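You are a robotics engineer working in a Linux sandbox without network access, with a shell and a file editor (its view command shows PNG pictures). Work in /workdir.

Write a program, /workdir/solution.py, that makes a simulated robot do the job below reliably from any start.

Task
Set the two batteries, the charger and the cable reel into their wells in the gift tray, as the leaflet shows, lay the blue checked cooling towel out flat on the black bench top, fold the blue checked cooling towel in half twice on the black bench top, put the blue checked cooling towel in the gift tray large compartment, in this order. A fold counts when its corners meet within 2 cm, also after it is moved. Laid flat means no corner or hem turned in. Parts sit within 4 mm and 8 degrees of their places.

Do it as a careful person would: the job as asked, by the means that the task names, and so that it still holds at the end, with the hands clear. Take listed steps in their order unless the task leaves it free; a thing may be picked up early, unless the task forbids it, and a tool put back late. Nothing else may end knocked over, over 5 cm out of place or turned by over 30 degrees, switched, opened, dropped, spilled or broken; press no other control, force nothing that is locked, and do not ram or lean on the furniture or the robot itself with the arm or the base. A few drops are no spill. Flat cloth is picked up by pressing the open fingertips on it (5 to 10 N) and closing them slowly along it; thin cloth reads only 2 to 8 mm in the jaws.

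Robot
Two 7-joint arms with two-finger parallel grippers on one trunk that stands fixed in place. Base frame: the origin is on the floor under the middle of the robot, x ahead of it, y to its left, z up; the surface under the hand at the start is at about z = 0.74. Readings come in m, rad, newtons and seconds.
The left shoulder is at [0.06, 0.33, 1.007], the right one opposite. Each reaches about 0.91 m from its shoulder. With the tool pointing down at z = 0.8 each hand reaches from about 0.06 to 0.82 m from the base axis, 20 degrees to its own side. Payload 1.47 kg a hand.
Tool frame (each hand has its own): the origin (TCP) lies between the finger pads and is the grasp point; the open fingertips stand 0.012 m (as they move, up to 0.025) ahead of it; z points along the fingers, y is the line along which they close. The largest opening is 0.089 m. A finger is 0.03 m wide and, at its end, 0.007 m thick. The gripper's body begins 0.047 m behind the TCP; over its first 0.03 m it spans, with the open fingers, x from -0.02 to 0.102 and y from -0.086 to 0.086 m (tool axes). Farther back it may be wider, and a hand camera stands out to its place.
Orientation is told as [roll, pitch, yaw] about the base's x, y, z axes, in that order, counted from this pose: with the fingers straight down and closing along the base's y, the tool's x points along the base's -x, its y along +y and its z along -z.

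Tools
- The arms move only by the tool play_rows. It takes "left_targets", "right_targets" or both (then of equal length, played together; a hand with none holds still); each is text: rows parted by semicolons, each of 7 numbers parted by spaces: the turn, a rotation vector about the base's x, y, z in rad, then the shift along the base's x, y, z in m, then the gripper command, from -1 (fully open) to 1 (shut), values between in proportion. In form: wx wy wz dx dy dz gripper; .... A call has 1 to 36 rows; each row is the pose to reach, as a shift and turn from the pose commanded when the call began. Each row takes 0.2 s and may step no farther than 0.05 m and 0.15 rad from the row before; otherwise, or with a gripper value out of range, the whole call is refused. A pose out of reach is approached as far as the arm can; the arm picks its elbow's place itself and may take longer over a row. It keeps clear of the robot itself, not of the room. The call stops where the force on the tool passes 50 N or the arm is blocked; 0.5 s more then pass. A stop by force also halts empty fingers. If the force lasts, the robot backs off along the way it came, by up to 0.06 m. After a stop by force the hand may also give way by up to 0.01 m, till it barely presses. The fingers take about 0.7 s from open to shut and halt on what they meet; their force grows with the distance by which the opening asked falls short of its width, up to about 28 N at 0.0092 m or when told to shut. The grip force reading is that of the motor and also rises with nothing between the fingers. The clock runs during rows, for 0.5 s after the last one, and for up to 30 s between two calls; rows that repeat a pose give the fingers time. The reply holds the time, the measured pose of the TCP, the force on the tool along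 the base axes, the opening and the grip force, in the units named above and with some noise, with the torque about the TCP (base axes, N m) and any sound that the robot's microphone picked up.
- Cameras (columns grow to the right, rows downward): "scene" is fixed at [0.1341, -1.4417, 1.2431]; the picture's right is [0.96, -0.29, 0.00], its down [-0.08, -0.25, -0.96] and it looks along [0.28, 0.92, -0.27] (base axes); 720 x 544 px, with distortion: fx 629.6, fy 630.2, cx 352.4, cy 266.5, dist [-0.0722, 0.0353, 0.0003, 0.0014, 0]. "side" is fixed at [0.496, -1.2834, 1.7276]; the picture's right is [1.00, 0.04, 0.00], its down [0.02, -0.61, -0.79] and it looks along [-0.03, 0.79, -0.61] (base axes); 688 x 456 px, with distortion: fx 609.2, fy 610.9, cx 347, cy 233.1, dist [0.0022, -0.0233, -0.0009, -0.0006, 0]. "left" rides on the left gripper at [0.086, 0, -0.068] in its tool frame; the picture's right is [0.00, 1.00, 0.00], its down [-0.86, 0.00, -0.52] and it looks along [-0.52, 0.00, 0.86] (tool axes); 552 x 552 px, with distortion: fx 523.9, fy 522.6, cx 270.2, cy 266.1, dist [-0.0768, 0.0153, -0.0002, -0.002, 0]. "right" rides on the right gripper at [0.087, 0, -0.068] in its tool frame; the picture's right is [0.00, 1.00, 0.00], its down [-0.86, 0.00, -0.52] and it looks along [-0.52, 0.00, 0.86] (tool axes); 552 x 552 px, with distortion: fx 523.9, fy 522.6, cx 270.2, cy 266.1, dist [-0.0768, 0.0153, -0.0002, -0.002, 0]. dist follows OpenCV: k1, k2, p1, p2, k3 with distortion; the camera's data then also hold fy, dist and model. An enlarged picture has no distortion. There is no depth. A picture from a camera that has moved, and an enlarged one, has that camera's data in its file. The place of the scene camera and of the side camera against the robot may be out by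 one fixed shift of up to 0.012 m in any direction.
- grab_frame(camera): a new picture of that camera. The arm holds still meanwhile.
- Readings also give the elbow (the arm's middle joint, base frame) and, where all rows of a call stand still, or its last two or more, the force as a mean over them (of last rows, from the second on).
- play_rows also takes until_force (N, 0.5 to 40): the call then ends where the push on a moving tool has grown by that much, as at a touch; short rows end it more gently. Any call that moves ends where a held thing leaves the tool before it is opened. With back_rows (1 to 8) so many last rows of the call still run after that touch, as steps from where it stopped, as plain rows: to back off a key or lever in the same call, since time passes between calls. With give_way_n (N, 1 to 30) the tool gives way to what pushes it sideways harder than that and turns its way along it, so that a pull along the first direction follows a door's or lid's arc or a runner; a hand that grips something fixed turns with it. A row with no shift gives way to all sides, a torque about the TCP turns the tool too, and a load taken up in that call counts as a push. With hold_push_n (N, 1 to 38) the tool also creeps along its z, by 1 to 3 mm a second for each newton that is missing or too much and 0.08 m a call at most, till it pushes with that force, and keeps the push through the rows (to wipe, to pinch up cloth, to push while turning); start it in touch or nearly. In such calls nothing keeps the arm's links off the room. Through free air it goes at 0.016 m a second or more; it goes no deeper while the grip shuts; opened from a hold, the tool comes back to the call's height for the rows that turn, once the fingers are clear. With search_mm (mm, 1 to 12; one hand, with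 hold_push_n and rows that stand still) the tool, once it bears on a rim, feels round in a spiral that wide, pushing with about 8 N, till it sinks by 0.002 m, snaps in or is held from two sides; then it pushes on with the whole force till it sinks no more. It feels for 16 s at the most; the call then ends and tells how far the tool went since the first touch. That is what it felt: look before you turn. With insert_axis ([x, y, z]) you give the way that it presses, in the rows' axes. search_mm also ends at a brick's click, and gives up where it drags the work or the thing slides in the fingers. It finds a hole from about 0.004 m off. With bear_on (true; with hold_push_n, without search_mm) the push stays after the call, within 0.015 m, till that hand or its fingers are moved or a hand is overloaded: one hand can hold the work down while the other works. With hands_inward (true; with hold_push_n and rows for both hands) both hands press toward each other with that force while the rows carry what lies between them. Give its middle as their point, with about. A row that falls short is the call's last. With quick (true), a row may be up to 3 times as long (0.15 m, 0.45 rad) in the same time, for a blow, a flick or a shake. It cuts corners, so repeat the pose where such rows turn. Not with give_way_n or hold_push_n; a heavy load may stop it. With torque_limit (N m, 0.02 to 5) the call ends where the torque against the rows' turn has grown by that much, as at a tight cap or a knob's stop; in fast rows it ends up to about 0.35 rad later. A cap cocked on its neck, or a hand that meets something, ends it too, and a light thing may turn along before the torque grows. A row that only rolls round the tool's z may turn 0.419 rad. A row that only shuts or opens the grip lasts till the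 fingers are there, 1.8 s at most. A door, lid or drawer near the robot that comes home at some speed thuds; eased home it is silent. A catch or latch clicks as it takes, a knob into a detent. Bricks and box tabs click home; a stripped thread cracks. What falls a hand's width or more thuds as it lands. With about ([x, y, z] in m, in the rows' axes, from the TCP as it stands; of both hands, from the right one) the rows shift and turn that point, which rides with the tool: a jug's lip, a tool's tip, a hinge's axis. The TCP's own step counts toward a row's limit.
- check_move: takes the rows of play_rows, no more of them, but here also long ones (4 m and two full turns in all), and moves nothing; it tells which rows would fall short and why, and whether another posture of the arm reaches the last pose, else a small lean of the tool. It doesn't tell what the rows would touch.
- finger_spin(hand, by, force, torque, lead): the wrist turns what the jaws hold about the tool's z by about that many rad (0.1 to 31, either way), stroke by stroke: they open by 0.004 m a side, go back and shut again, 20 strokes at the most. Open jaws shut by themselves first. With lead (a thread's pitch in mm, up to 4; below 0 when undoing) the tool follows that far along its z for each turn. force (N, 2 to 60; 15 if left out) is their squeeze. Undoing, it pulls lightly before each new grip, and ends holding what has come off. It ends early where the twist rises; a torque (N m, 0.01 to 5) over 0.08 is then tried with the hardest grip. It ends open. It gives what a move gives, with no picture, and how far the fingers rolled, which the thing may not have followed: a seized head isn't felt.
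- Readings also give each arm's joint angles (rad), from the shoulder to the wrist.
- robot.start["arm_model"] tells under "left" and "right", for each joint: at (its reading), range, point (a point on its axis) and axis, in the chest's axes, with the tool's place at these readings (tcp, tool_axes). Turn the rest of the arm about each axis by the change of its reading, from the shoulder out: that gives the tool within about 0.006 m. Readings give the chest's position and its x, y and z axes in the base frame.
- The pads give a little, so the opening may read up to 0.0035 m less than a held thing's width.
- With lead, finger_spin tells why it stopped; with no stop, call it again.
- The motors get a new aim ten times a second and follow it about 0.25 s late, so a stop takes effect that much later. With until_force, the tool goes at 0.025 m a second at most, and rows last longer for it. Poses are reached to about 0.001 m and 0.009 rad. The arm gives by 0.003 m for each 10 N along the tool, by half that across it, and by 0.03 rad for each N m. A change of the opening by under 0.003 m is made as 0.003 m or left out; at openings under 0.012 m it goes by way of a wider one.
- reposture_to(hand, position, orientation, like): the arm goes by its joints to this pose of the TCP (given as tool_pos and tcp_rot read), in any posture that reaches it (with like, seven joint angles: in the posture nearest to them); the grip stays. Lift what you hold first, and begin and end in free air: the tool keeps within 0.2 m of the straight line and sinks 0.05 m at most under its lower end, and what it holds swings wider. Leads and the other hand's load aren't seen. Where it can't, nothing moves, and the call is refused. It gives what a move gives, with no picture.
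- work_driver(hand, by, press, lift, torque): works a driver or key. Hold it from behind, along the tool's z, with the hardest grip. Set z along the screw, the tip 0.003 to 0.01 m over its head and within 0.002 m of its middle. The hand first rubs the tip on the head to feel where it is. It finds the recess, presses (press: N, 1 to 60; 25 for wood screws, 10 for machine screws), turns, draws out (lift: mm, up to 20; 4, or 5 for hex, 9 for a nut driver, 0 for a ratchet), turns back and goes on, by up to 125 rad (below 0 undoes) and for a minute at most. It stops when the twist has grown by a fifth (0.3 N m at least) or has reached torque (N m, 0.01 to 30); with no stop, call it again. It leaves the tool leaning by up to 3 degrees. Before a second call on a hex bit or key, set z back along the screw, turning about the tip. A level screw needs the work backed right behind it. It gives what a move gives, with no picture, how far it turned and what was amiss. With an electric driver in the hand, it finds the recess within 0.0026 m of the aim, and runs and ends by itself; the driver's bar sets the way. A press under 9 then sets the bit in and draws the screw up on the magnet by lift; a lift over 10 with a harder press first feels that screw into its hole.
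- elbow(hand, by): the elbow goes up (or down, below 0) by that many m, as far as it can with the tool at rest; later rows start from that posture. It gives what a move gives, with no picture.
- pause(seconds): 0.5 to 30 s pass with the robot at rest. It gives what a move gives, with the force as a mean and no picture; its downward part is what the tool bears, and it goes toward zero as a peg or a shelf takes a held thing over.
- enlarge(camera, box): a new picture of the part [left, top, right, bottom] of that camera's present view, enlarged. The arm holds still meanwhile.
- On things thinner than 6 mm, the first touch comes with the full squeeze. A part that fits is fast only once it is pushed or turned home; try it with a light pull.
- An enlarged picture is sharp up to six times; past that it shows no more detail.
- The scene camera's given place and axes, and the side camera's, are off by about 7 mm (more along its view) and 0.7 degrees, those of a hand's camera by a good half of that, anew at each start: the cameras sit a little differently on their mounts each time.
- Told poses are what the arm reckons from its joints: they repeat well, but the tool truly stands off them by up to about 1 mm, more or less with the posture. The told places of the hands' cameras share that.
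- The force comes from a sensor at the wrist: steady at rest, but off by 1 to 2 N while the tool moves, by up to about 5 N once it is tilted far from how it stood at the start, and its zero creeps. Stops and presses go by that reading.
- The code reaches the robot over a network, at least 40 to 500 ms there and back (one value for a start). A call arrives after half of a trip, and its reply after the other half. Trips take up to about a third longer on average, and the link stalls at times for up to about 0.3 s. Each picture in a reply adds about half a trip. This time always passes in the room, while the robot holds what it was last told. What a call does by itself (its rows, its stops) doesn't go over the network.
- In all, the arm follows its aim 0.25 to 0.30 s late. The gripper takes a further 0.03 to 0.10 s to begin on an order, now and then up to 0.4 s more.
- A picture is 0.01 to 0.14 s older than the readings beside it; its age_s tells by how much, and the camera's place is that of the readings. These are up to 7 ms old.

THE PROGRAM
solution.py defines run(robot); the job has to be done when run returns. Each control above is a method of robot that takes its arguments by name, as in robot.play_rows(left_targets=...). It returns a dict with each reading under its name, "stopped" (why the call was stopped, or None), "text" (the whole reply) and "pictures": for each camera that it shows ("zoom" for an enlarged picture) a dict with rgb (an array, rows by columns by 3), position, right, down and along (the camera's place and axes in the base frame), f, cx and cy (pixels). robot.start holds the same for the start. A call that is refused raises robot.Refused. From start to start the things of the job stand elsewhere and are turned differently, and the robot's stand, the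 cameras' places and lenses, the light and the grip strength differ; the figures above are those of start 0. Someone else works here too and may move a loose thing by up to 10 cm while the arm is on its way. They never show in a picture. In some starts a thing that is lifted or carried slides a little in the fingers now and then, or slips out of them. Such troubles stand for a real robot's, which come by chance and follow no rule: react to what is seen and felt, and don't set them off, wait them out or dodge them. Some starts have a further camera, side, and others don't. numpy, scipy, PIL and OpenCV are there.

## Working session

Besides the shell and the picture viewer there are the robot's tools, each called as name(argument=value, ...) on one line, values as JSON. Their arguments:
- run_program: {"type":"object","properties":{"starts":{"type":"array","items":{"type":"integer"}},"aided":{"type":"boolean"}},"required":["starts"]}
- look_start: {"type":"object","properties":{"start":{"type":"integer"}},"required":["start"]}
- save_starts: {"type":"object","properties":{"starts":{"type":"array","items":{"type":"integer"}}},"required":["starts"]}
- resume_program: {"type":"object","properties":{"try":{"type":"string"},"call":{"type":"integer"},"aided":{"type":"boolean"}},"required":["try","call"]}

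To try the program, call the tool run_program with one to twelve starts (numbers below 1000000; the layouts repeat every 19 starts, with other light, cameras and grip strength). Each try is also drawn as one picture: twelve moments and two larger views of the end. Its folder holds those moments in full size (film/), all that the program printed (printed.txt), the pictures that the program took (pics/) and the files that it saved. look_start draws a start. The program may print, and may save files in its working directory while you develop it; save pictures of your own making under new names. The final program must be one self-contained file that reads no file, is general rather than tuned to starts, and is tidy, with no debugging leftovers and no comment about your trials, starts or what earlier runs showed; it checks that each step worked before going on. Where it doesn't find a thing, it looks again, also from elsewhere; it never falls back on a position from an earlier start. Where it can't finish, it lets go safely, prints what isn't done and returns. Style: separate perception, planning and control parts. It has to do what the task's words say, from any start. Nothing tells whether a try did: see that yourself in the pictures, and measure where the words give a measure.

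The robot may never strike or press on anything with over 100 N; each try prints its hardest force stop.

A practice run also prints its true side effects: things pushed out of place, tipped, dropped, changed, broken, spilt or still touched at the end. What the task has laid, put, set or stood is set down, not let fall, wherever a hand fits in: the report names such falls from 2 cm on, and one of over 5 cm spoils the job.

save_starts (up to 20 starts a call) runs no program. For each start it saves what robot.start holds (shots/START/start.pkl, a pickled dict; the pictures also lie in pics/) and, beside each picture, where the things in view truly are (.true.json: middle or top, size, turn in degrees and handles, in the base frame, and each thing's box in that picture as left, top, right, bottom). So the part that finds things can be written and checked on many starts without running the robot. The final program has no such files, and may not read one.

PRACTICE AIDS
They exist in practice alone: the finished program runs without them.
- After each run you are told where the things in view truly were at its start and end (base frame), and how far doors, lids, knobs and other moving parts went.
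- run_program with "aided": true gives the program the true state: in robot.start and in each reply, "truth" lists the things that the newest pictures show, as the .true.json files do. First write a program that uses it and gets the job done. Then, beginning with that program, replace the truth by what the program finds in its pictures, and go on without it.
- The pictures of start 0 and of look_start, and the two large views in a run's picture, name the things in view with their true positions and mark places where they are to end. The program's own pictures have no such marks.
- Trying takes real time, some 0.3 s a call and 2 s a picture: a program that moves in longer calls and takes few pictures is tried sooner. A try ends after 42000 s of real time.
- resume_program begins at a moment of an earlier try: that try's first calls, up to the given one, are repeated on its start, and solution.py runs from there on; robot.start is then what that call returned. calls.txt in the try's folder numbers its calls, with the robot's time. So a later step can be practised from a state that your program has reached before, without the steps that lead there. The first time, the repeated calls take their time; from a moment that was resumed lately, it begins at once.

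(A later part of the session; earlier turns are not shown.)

View /workdir/v/a.jpg

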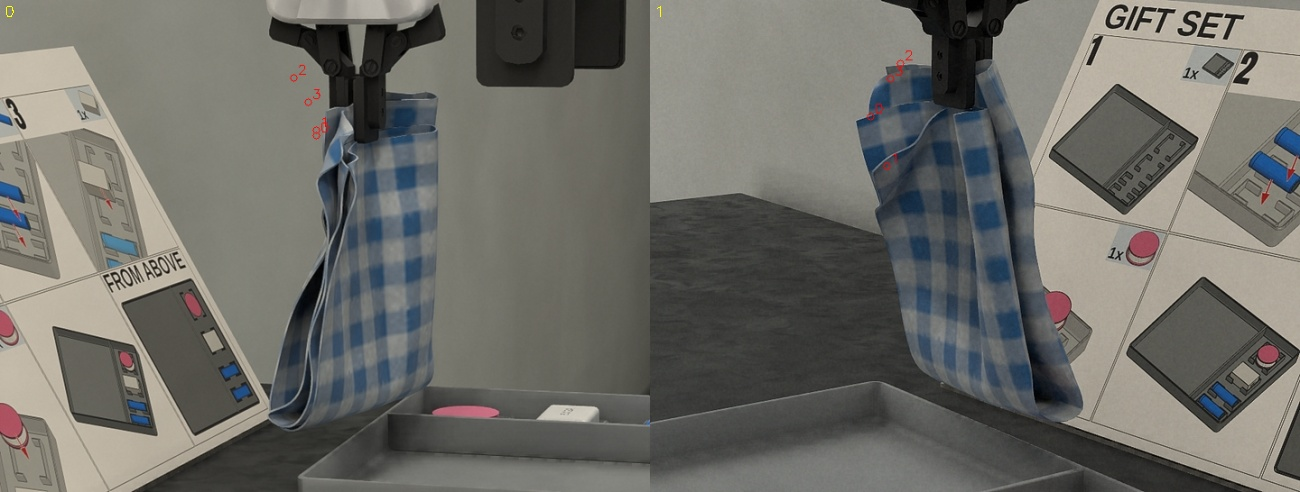

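```bash
cd /workdir; ls; ls dev; wc -l dev/*.py | tail -50
```

```text
__pycache__
dev
pics
runs
shots
solution.py
start0
v
_st.py
a_head.py
b_cloth.py
b_see.py
b_tray.py
base0.py
c_cloth.py
c_ctl.py
c_plan.py
cz.py
d_ctl.py
dbg.py
dbg2.py
e1.py
e_cloth.py
e_parts.py
env.py
lay.py
ld.py
lg.sh
mk.sh
mkr.py
mont.py
mounts.pkl
old
raw.py
t1.py
t10.py
t11.py
t12.py
t2.py
t3.py
t4.py
t5.py
t6.py
t7.py
t8.py
t9.py
x1.py
x2.py
x3.py
x4.py
x5.py
x6.py
x7.py
x8.py
     9 dev/_st.py
   114 dev/a_head.py
   198 dev/b_cloth.py
   225 dev/b_see.py
   125 dev/b_tray.py
    61 dev/base0.py
   153 dev/c_cloth.py
    81 dev/c_ctl.py
    89 dev/c_plan.py
     9 dev/cz.py
   143 dev/d_ctl.py
   112 dev/dbg.py
   100 dev/dbg2.py
    31 dev/e1.py
   319 dev/e_cloth.py
   217 dev/e_parts.py
    24 dev/env.py
     7 dev/lay.py
    28 dev/ld.py
    18 dev/mkr.py
    18 dev/mont.py
     8 dev/raw.py
    15 dev/t1.py
     4 dev/t10.py
    14 dev/t11.py
    15 dev/t12.py
    14 dev/t2.py
    20 dev/t3.py
    24 dev/t4.py
    15 dev/t5.py
    11 dev/t6.py
    15 dev/t7.py
    16 dev/t8.py
    12 dev/t9.py
     8 dev/x1.py
    20 dev/x2.py
    10 dev/x3.py
     8 dev/x4.py
    16 dev/x5.py
    24 dev/x6.py
    30 dev/x7.py
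     7 dev/x8.py
  2387 total
```

```bash
cd /workdir/dev; cat a_head.py b_see.py
```

```text
import contextlib
import functools
import itertools
import math
from dataclasses import dataclass, replace

import cv2
import numpy as np
from scipy import ndimage
from scipy.optimize import least_squares
from scipy.spatial.transform import Rotation

HANDS = ("left", "right")
SIDE = {"left": 1, "right": -1}
FULL_OPENING = 0.089
TOOL_DOWN = np.diag([-1.0, 1.0, -1.0])
SHOULDER = {"left": np.array([0.06, 0.33]), "right": np.array([0.06, -0.33])}
UP = np.array([0.0, 0.0, 1.0])
BENCH_Z = 0.74
MOST_STRETCH = 0.625
MOUNT_SPREAD = np.array([0.003, 0.003, 0.003, 0.005, 0.005, 0.005])


def unit(v):
    v = np.asarray(v, float)
    return v / max(np.linalg.norm(v), 1e-12)


def heading(angle):
    return np.array([math.cos(angle), math.sin(angle)])


def angle_of(v):
    return math.atan2(v[1], v[0])


def wrap(angle, around=0.0, period=2 * math.pi):
    """The equivalent of an angle that lies nearest to `around`."""
    return around + (angle - around + period / 2) % period - period / 2


def left_of(v):
    return np.array([-v[1], v[0]])


def at_height(xy, z):
    return np.array([xy[0], xy[1], z])


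@dataclass
class Pose:
    """A hand's state: TCP, turn about the vertical (not wrapped), lean and jaw opening.

    `lean` points the way the wrist is tipped away from the TCP; its length is the angle."""
    p: np.ndarray
    yaw: float
    lean: np.ndarray = (0.0, 0.0)
    opening: float = FULL_OPENING

    def __post_init__(self):
        self.p = np.array(self.p, float)
        self.lean = np.array(self.lean, float)

    @property
    def axes(self):
        tip = Rotation.from_rotvec([-self.lean[1], self.lean[0], 0.0])
        return (tip * Rotation.from_rotvec([0.0, 0.0, self.yaw])).as_matrix() @ TOOL_DOWN

    @staticmethod
    def from_axes(p, axes, near_yaw, opening):
        back = -axes[:, 2]
        lean = unit(back[:2]) * math.acos(np.clip(back[2], -1, 1))
        upright = Rotation.from_rotvec([lean[1], -lean[0], 0.0]).as_matrix() @ axes
        return Pose(p, wrap(angle_of(-upright[:2, 0]), near_yaw), lean, opening)

    def but(self, **changes):
        return replace(self, **changes)

    def shifted(self, shift):
        return replace(self, p=self.p + shift)

    def at_z(self, z):
        return replace(self, p=at_height(self.p, z))

    def toward(self, other, share):
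        def mix(a, b):
            return a + (b - a) * share
        return Pose(mix(self.p, other.p), mix(self.yaw, other.yaw), mix(self.lean, other.lean),
                    mix(self.opening, other.opening))

    def turn_to(self, other):
        return abs(other.yaw - self.yaw) + np.linalg.norm(other.lean - self.lean)


def arm_stretch(hand, pose):
    """How far the wrist joint has to be from the shoulder for this pose."""
    along = pose.axes[:, 2]
    d = pose.p - 0.247 * along - at_height(SHOULDER[hand], 1.007)
    return math.hypot(d @ along, np.linalg.norm(np.cross(d, along)) - 0.076)


def wrist_offset(hand, pose):
    return pose.p[:2] - 0.247 * pose.axes[:2, 2] - SHOULDER[hand]


def within_reach(hand, pose):
    """The pose, leant toward the shoulder or away from it as far as is needed to reach it."""
    home = unit(SHOULDER[hand] - pose.p[:2]) * (1 if arm_stretch(hand, pose) > MOST_STRETCH else -1)
    for extra in np.arange(0.0, 1.1, 0.02):
        leant = pose.but(lean=pose.lean + extra * home)
        if arm_stretch(hand, leant) <= MOST_STRETCH and np.linalg.norm(wrist_offset(hand, leant)) > 0.18:
            return leant
    return pose



# ---------------------------------------------------------------- perception: cameras

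class View:
    """A picture and its camera. `mount` corrects the camera's place (shift, turn) on its hand."""

    def __init__(self, picture, mount=(0.0,) * 6):
        self.picture = picture
        told = np.column_stack([picture["right"], picture["down"], picture["along"]])
        self.centre = picture["position"] + told @ mount[:3]
        self.axes = told @ Rotation.from_rotvec(mount[3:]).as_matrix()
        self.focal = np.array([picture["f"], picture.get("fy", picture["f"])])
        self.middle = np.array([picture["cx"], picture["cy"]])
        self.lens = np.array(picture.get("dist", np.zeros(5)), float)
        self.size = np.array(picture["rgb"].shape[1::-1])

    def rgb(self):
        """The picture without its colour cast, judged by its dull pixels."""
        rgb = self.picture["rgb"].astype(np.float32)
        sample = cv2.blur(rgb, (5, 5))[::4, ::4].reshape(-1, 3) + 1
        shares = sample / sample.mean(axis=1, keepdims=True)
        dull = (np.ptp(shares, axis=1) < 0.3) & (sample.min(axis=1) > 12) & (sample.max(axis=1) < 240)
        return rgb / np.median(shares[dull], axis=0) if dull.sum() > 200 else rgb

    def slopes(self, points):
        local = (np.asarray(points, float) - self.centre) @ self.axes
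        return local[..., :2] / np.maximum(local[..., 2:], 1e-3)

    def pixels(self, points):
        x, y = np.moveaxis(np.clip(self.slopes(points), -1.2, 1.2), -1, 0)
        k1, k2, p1, p2, k3 = self.lens
        r2 = x * x + y * y
        radial = 1 + r2 * (k1 + r2 * (k2 + r2 * k3))
        bent = np.stack([x * radial + 2 * p1 * x * y + p2 * (r2 + 2 * x * x),
                         y * radial + 2 * p2 * x * y + p1 * (r2 + 2 * y * y)], axis=-1)
        return self.middle + self.focal * bent

    def slopes_at(self, pixels):
        bent = (np.asarray(pixels, float).reshape(-1, 1, 2) - self.middle) / self.focal
        return cv2.undistortPoints(bent, np.eye(3), self.lens).reshape(-1, 2)

    def on_level(self, pixels, z):
        """Where the rays of these pixels meet the level plane at height z."""
        slopes = self.slopes_at(pixels)
        rays = np.column_stack([slopes, np.ones(len(slopes))]) @ self.axes.T
        return self.centre[:2] + rays[:, :2] * (z - self.centre[2]) / np.minimum(rays[:, 2:], -1e-3)

    def shows(self, points, margin=3):
        """Which points lie in the picture, clear of its border and of the open fingers."""
        pixels, slopes = self.pixels(points), self.slopes(points)
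        inside = np.all((pixels >= margin) & (pixels <= self.size - 1 - margin), axis=-1)
        return inside & ~((slopes[..., 1] > 0.15) & (np.abs(slopes[..., 0]) > 0.33))

    def sample(self, points, image=None):
        """The colours (or the values of `image`) seen at a two-dimensional array of points."""
        at = self.pixels(points).astype(np.float32)
        return cv2.remap(self.rgb if image is None else image, at[..., 0], at[..., 1], cv2.INTER_LINEAR)


# ---------------------------------------------------------------- perception: rigid parts

def rounded_cylinder(radius, length, edge):
    """Points on the rims of a cylinder that stands along z."""
    around = np.linspace(0, 2 * math.pi, 48, endpoint=False)
    return np.array([[*heading(a) * (radius - edge * (1 - math.cos(b))),
                      end * (length / 2 - edge * (1 - math.sin(b)))]
                     for a in around for b in (0.0, 0.8, 1.57) for end in (-1, 1)])


def rounded_box(size, edge):
    ball = np.array([unit(v) for v in itertools.product((0, 1, 2), repeat=3) if any(v)])
    corner = np.array(size) / 2 - edge + edge * ball
    return np.concatenate([corner * signs for signs in itertools.product((-1, 1), repeat=3)])


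@dataclass(eq=False)
class Kind:
    """A kind of part, with points on its surface and the mix of red, green and blue that shows it up.

    Its x axis is its length and points to its marked end: a battery's plus pole, the charger's port."""
    name: str
    length: float
    width: float
    height: float
    hull: np.ndarray
    colour: tuple


BATTERY = Kind("battery", 0.065, 0.018, 0.018, rounded_cylinder(0.009, 0.065, 0.001)[:, ::-1], (-1, 0, 1))
CHARGER = Kind("charger", 0.052, 0.036, 0.022, rounded_box((0.052, 0.036, 0.022), 0.003), (0.4, 0.4, 0.2))
REEL = Kind("cable reel", 0.046, 0.046, 0.018, rounded_cylinder(0.023, 0.018, 0.0003), (1, -1, 0))
COMPASS = np.array([heading(a) for a in np.linspace(0, 2 * math.pi, 40, endpoint=False)])

# How far a part may be from a guess: along, across, up (m), yaw and pitch (rad).
RESTING = np.array([0.05, 0.05, 1e-5, 1.0, 1e-4])
PROPPED = np.array([0.05, 0.05, 0.002, 1.0, 0.05])


@dataclass(eq=False)
class Part:
    """A part as seen. `outline` is its extent in the picture toward each point of the COMPASS."""
    kind: Kind
    p: np.ndarray
    yaw: float
    pitch: float = 0.0
    outline: np.ndarray = None
    misfit: float = 0.0

    def points(self, local):
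        return self.p + np.asarray(local) @ Rotation.from_euler("ZY", [self.yaw, self.pitch]).as_matrix().T

    def gap_to(self, other):
        return np.linalg.norm((self.p - other.p)[:2])

    def nudged(self, along, across, up, yaw, pitch):
        shift = at_height(along * heading(self.yaw) + across * left_of(heading(self.yaw)), up)
        return replace(self, p=self.p + shift, yaw=self.yaw + yaw, pitch=self.pitch + pitch)

    def outline_errors(self, view, swell):
        """How far, in pixels, the seen outline stands out from the expected one all around."""
        extents = view.slopes(self.points(self.kind.hull)) @ COMPASS.T
        seen, most = self.outline - swell / view.focal[0], extents.max(axis=0)
        if self.kind is CHARGER:  # a shaded side may be as dark as the bench
            least = extents[self.kind.hull[:, 2] > self.kind.height / 2 - 0.0031].max(axis=0)
            return (seen - np.clip(seen, least, most)) * view.focal[0]
        return (seen - most) * view.focal[0]


def coloured_patches(view, kind):
    """Outlines (pixels) of the patches that have the colour of this kind of part."""
    rgb = cv2.GaussianBlur(view.rgb, (0, 0), 0.7)
    signal = rgb @ np.float32(kind.colour)
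    if kind is CHARGER:
        signal[np.ptp(rgb, axis=2) > 0.3 * rgb.max(axis=2)] = 0
        dark, light = np.percentile(signal, [35, 99.8])
        levels = [(signal > dark + share * (light - dark), 0.35) for share in (0.35, 0.55, 0.8)]
    else:
        least = (0.4 if kind is BATTERY else 0.12) * (rgb @ np.abs(np.float32(kind.colour)) + 40)
        levels = [(signal > least, 0.25)]
    for seeds, share in levels:
        labels, _ = ndimage.label(cv2.morphologyEx(seeds.astype(np.uint8), cv2.MORPH_CLOSE, np.ones((5, 5))))
        for index, box in enumerate(ndimage.find_objects(labels), 1):
            if not 120 < (labels[box] == index).sum() < 60000:
                continue
            pad = 4 + (box[0].stop - box[0].start) // 3
            box = tuple(slice(max(s.start - pad, 0), s.stop + pad) for s in box)
            seed = labels[box] == index
            ground = np.percentile(signal[box][~seed], 60) if kind is CHARGER else 0.0
            level = ground + share * (np.median(signal[box][seed]) - ground)
            fine = cv2.resize(signal[box], None, fx=3, fy=3, interpolation=cv2.INTER_LINEAR) > level
            pieces, _ = ndimage.label(fine)
            own = np.isin(pieces, np.unique(pieces[1::3, 1::3][seed])) & fine
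            if own.any():
                hull = cv2.convexHull(cv2.findNonZero(own.astype(np.uint8))).reshape(-1, 2)
                yield (hull - 1) / 3 + [box[1].start, box[0].start]


def fit_part(view, guess, pixels, freedom):
    """The pose near the guess in which a part best explains an outline; its misfit is in metres."""
    guess = replace(guess, outline=(view.slopes_at(pixels) @ COMPASS.T).max(axis=0))

    def errors(v):
        return np.concatenate([guess.nudged(*v[:5] * freedom).outline_errors(view, v[5]), v[:5], [2 * v[5] - 1]])

    fit = least_squares(errors, [0, 0, 0, 0, 0, 0.5], loss="soft_l1", f_scale=0.7, x_scale="jac", max_nfev=40)
    part = guess.nudged(*fit.x[:5] * freedom)
    part.misfit = np.sqrt(np.mean(fit.fun[:-6] ** 2)) * np.linalg.norm(part.p - view.centre) / view.focal[0]
    return part


def find_parts(view, kind, tray, tolerance=0.0009):
    """The parts of a kind that lie wholly in view, on the bench or in the tray."""
    parts = []
    for pixels in coloured_patches(view, kind):
        z = BENCH_Z + kind.height / 2
        middle, sides, turn = cv2.minAreaRect(np.float32(view.on_level(pixels, z) * 1000))
        p, freedom = at_height(np.array(middle) / 1000, z), RESTING
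        if not 0.7 < max(sides) / 1000 / kind.length < 1.6 or tray.in_leaflet_zone(p):
            continue
        if tray.covers(p):
            p, freedom = p + (TRAY_FLOOR - BENCH_Z) * UP, PROPPED
        yaw = math.radians(turn) + (math.pi / 2 if sides[0] < sides[1] else 0.0)
        fits = [fit_part(view, Part(kind, p, yaw + extra), pixels, freedom)
                for extra in ((0.0, math.pi / 2) if kind is CHARGER else (0.0,))]
        parts.append(min(fits, key=lambda part: part.misfit))
    parts = sorted((p for p in parts if p.misfit < tolerance and view.shows(p.points(kind.hull)).all()),
                   key=lambda part: part.misfit)
    return [part for k, part in enumerate(parts) if all(part.gap_to(better) > 0.015 for better in parts[:k])]


def fit_mount(sightings):
    """A hand camera's mounting error from pictures of one resting part: (mount, misfits in pixels)."""
    first = sightings[0][1]

    def errors(v):
        rows = []
        for picture, seen in sightings:
            part = replace(seen, p=first.p + at_height(v[6:8] / 1000, 0.0), yaw=first.yaw + v[8] / 30)
            errors = part.outline_errors(View(picture, v[:6] * MOUNT_SPREAD), 0.0)
            rows.append(errors - np.clip(errors.mean(), v[9] - 0.4, v[9] + 0.4))
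        return np.concatenate([*rows, v[:6], [1e-3 * v[8], 2 * (v[9] - 0.5)]])

    fit = least_squares(errors, np.zeros(10), loss="soft_l1", f_scale=1.0)
    misfits = fit.fun[:-8].reshape(len(sightings), -1)
    return fit.x[:6] * MOUNT_SPREAD, np.sqrt(np.mean(misfits ** 2, axis=1))


def pointed_right_way(view, part):
    """The part with its yaw toward its marked end, as told by the end that faces the camera."""
    if part.kind is REEL:
        return part
    part = replace(part, yaw=wrap(part.yaw, angle_of(view.centre - part.p), math.pi))
    up, across = np.meshgrid(np.arange(-28, 21) * 0.00025, np.arange(-52, 53) * 0.00025, indexing="ij")
    face = view.sample(part.points(np.dstack([np.full(up.shape, part.kind.length / 2), across, up])))
    off_middle = np.abs(across[0])
    if part.kind is BATTERY:  # the bare metal disc is smaller at the plus pole
        face = face[16:, off_middle < 0.0076]
        blue = (face[..., 2] - face[..., 0]) / (face[..., 2] + face[..., 0] + 10)
        marked = np.percentile((blue < 0.5 * np.percentile(blue, 92)).sum(axis=1), 85) * 0.00025 < 0.0098
    else:  # the port is a dark slot
        light = face.mean(axis=2) + 2
        marked = np.min(light[:, off_middle < 0.004].mean(axis=1) / light[:, off_middle > 0.009].mean(axis=1)) < 0.6
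    return part if marked else replace(part, yaw=part.yaw + math.pi)
```

```bash
cd /workdir/dev; cat b_tray.py
```

```text
# ---------------------------------------------------------------- perception: the tray

TRAY_HALF = np.array([0.125, 0.15])
TRAY_FLOOR, TRAY_RIM, WELL_RIM = BENCH_Z + 0.004, BENCH_Z + 0.03, BENCH_Z + 0.015
DIVIDER_Y, WELLS_Y = -0.0505, -0.0995
# The leaflet's order: each part, its well's place in the row, and the way its marked end points.
WELLS = ((BATTERY, -0.094, math.pi / 2), (BATTERY, -0.052, math.pi / 2),
         (CHARGER, 0.008, -math.pi / 2), (REEL, 0.08, math.pi / 2))


def wall_edges(walls):
    """Points on both edges of the walls' light tops, with the level normals toward the top.

    A wall is given by the two ends of its middle line, its top's width and its height."""
    points, normals = [], []
    for a, b, width, z in walls:
        a, b = np.array(a), np.array(b)
        for xy, side in itertools.product(np.linspace(a, b, max(2, round(np.linalg.norm(b - a) / 0.004))), (-1, 1)):
            normals.append(at_height(side * left_of(unit(b - a)), 0.0))
            points.append(at_height(xy, z) - normals[-1] * width / 2)
    return np.array(points), np.array(normals)


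def tray_walls():
    x, y = TRAY_HALF - 0.0015
    return ([((at, -0.135), (at, 0.135), 0.003, TRAY_RIM) for at in (-x, x)]
            + [((-0.11, at), (0.11, at), 0.003, TRAY_RIM) for at in (-y, DIVIDER_Y, y)])


def well_walls():
    walls = []
    for (kind, at, _), side, end in itertools.product(WELLS, (-1, 1), (-1, 1)):
        x, y = kind.width / 2, kind.length / 2
        walls += [((at + side * (x + 0.0027), WELLS_Y + end * 0.016),
                   (at + side * (x + 0.0027), WELLS_Y + end * (y - 0.001)), 0.0012, WELL_RIM),
                  ((at + side * 0.002, WELLS_Y + end * (y + 0.0027)),
                   (at + side * x, WELLS_Y + end * (y + 0.0027)), 0.0012, WELL_RIM)]
    return walls


TRAY_EDGES = wall_edges(tray_walls() + well_walls())


@dataclass
class Tray:
    """Where the tray stands. Its x axis runs along the row of wells, away from the robot."""
    centre: np.ndarray
    yaw: float
    quality: float = 0.0

    def points(self, local):
        return at_height(self.centre, 0.0) + np.asarray(local) @ Rotation.from_rotvec(self.yaw * UP).as_matrix().T

    def local(self, points):
        along = heading(self.yaw)
        return (np.asarray(points)[..., :2] - self.centre) @ np.column_stack([along, left_of(along)])

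    def covers(self, points, margin=0.0):
        return np.all(np.abs(self.local(points)) < TRAY_HALF + margin, axis=-1)

    def in_leaflet_zone(self, points):
        """Which points lie in the space behind the tray where the leaflet leans on its stand."""
        x, y = np.moveaxis(self.local(points), -1, 0)
        height = np.asarray(points)[..., 2] - BENCH_Z
        return (x > 0.135 + 0.25 * height) & (y < 0.38) & (height < 0.3)

    def seat(self, well):
        """A part as it should sit in its well."""
        kind, at, yaw = well
        return Part(kind, self.points([at, WELLS_Y, TRAY_FLOOR + kind.height / 2]), self.yaw + yaw)


def refine_tray(view, tray, reach):
    """The tray's pose, up to `reach` off the given one, that puts its edges on those of the picture."""
    local, normals = TRAY_EDGES
    step = reach / 20
    offsets = np.arange(-44, 45) * step
    probes = tray.points(local[:, None] + offsets[:, None] * normals[:, None])
    seen = view.shows(probes[:, 24:65:20]).all(axis=1)
    if min(np.abs(normals[seen]).sum(axis=0)[:2]) < 8:
        return replace(tray, quality=0.0)
    light = np.log(view.rgb.mean(axis=2) + 25)
    slope = ndimage.gaussian_filter1d(view.sample(probes[seen], light), max(1.0, 0.0003 / step), axis=1, order=1)
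    slope /= np.abs(slope).max(axis=1, keepdims=True) + 0.003
    local, normals = local[seen], normals[seen]
    pivot = local[:, :2].mean(axis=0)
    arms = local[:, :2] - pivot
    levers = np.column_stack([normals[:, :2], (normals[:, 1] * arms[:, 0] - normals[:, 0] * arms[:, 1]) / 0.2])
    best = np.zeros(3)
    for spacing, count in ((2.0, 10), (0.3, 6)):
        trials = best + spacing * np.array(list(itertools.product(range(-count, count + 1), repeat=3)))
        at = np.clip(44 + trials @ levers.T, 0, 87.99)
        low, rows = at.astype(int), np.arange(len(levers))
        scores = (slope[rows, low] * (1 + low - at) + slope[rows, low + 1] * (at - low)).mean(axis=1)
        best = trials[scores.argmax()]
    turn = best[2] * step / 0.2
    shift = best[:2] * step - turn * left_of(pivot)
    return Tray(tray.points(at_height(shift, 0.0))[:2], tray.yaw + turn, float(scores.max()))


def find_tray(view):
    """Searches a picture for the tray's light rim and divider. None if it is not there."""
    cell, half = 0.003, 130
    middle = view.on_level(view.middle, TRAY_RIM)[0]
    grid = np.stack(np.meshgrid(*[(np.arange(2 * half + 1) - half) * cell] * 2, indexing="ij"), axis=-1) + middle
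    grid = np.dstack([grid, np.full(grid.shape[:2], TRAY_RIM)])
    light = cv2.GaussianBlur(view.sample(grid, np.log(cv2.blur(view.rgb.mean(axis=2), (3, 3)) + 25)), (0, 0), 0.7)
    slopes = [np.clip(np.gradient(light, axis=k), -0.08, 0.08) * view.shows(grid, 8) for k in (0, 1)]
    local, normals = wall_edges(tray_walls())
    outer = np.sum(normals[:, :2] * local[:, :2], axis=1) < 0
    local, normals = local[outer], normals[outer]
    best = (0.035 * len(local), None)
    for yaw in np.arange(-0.6, 0.61, 0.025):
        turned = Tray(np.zeros(2), yaw)
        cells = tuple(np.round(turned.points(local)[:, :2] / cell).astype(int).T + 70)
        score = 0.0
        for k in (0, 1):
            kernel = np.zeros((141, 141), np.float32)
            np.add.at(kernel, cells, turned.points(normals)[:, k])
            score = score + cv2.filter2D(slopes[k].astype(np.float32), -1, kernel, borderType=cv2.BORDER_CONSTANT)
        if score.max() > best[0]:
            best = (score.max(), Tray(grid[np.unravel_index(score.argmax(), score.shape)][:2], yaw))
    return best[1] and refine_tray(view, refine_tray(view, best[1], 0.01), 0.005)
```

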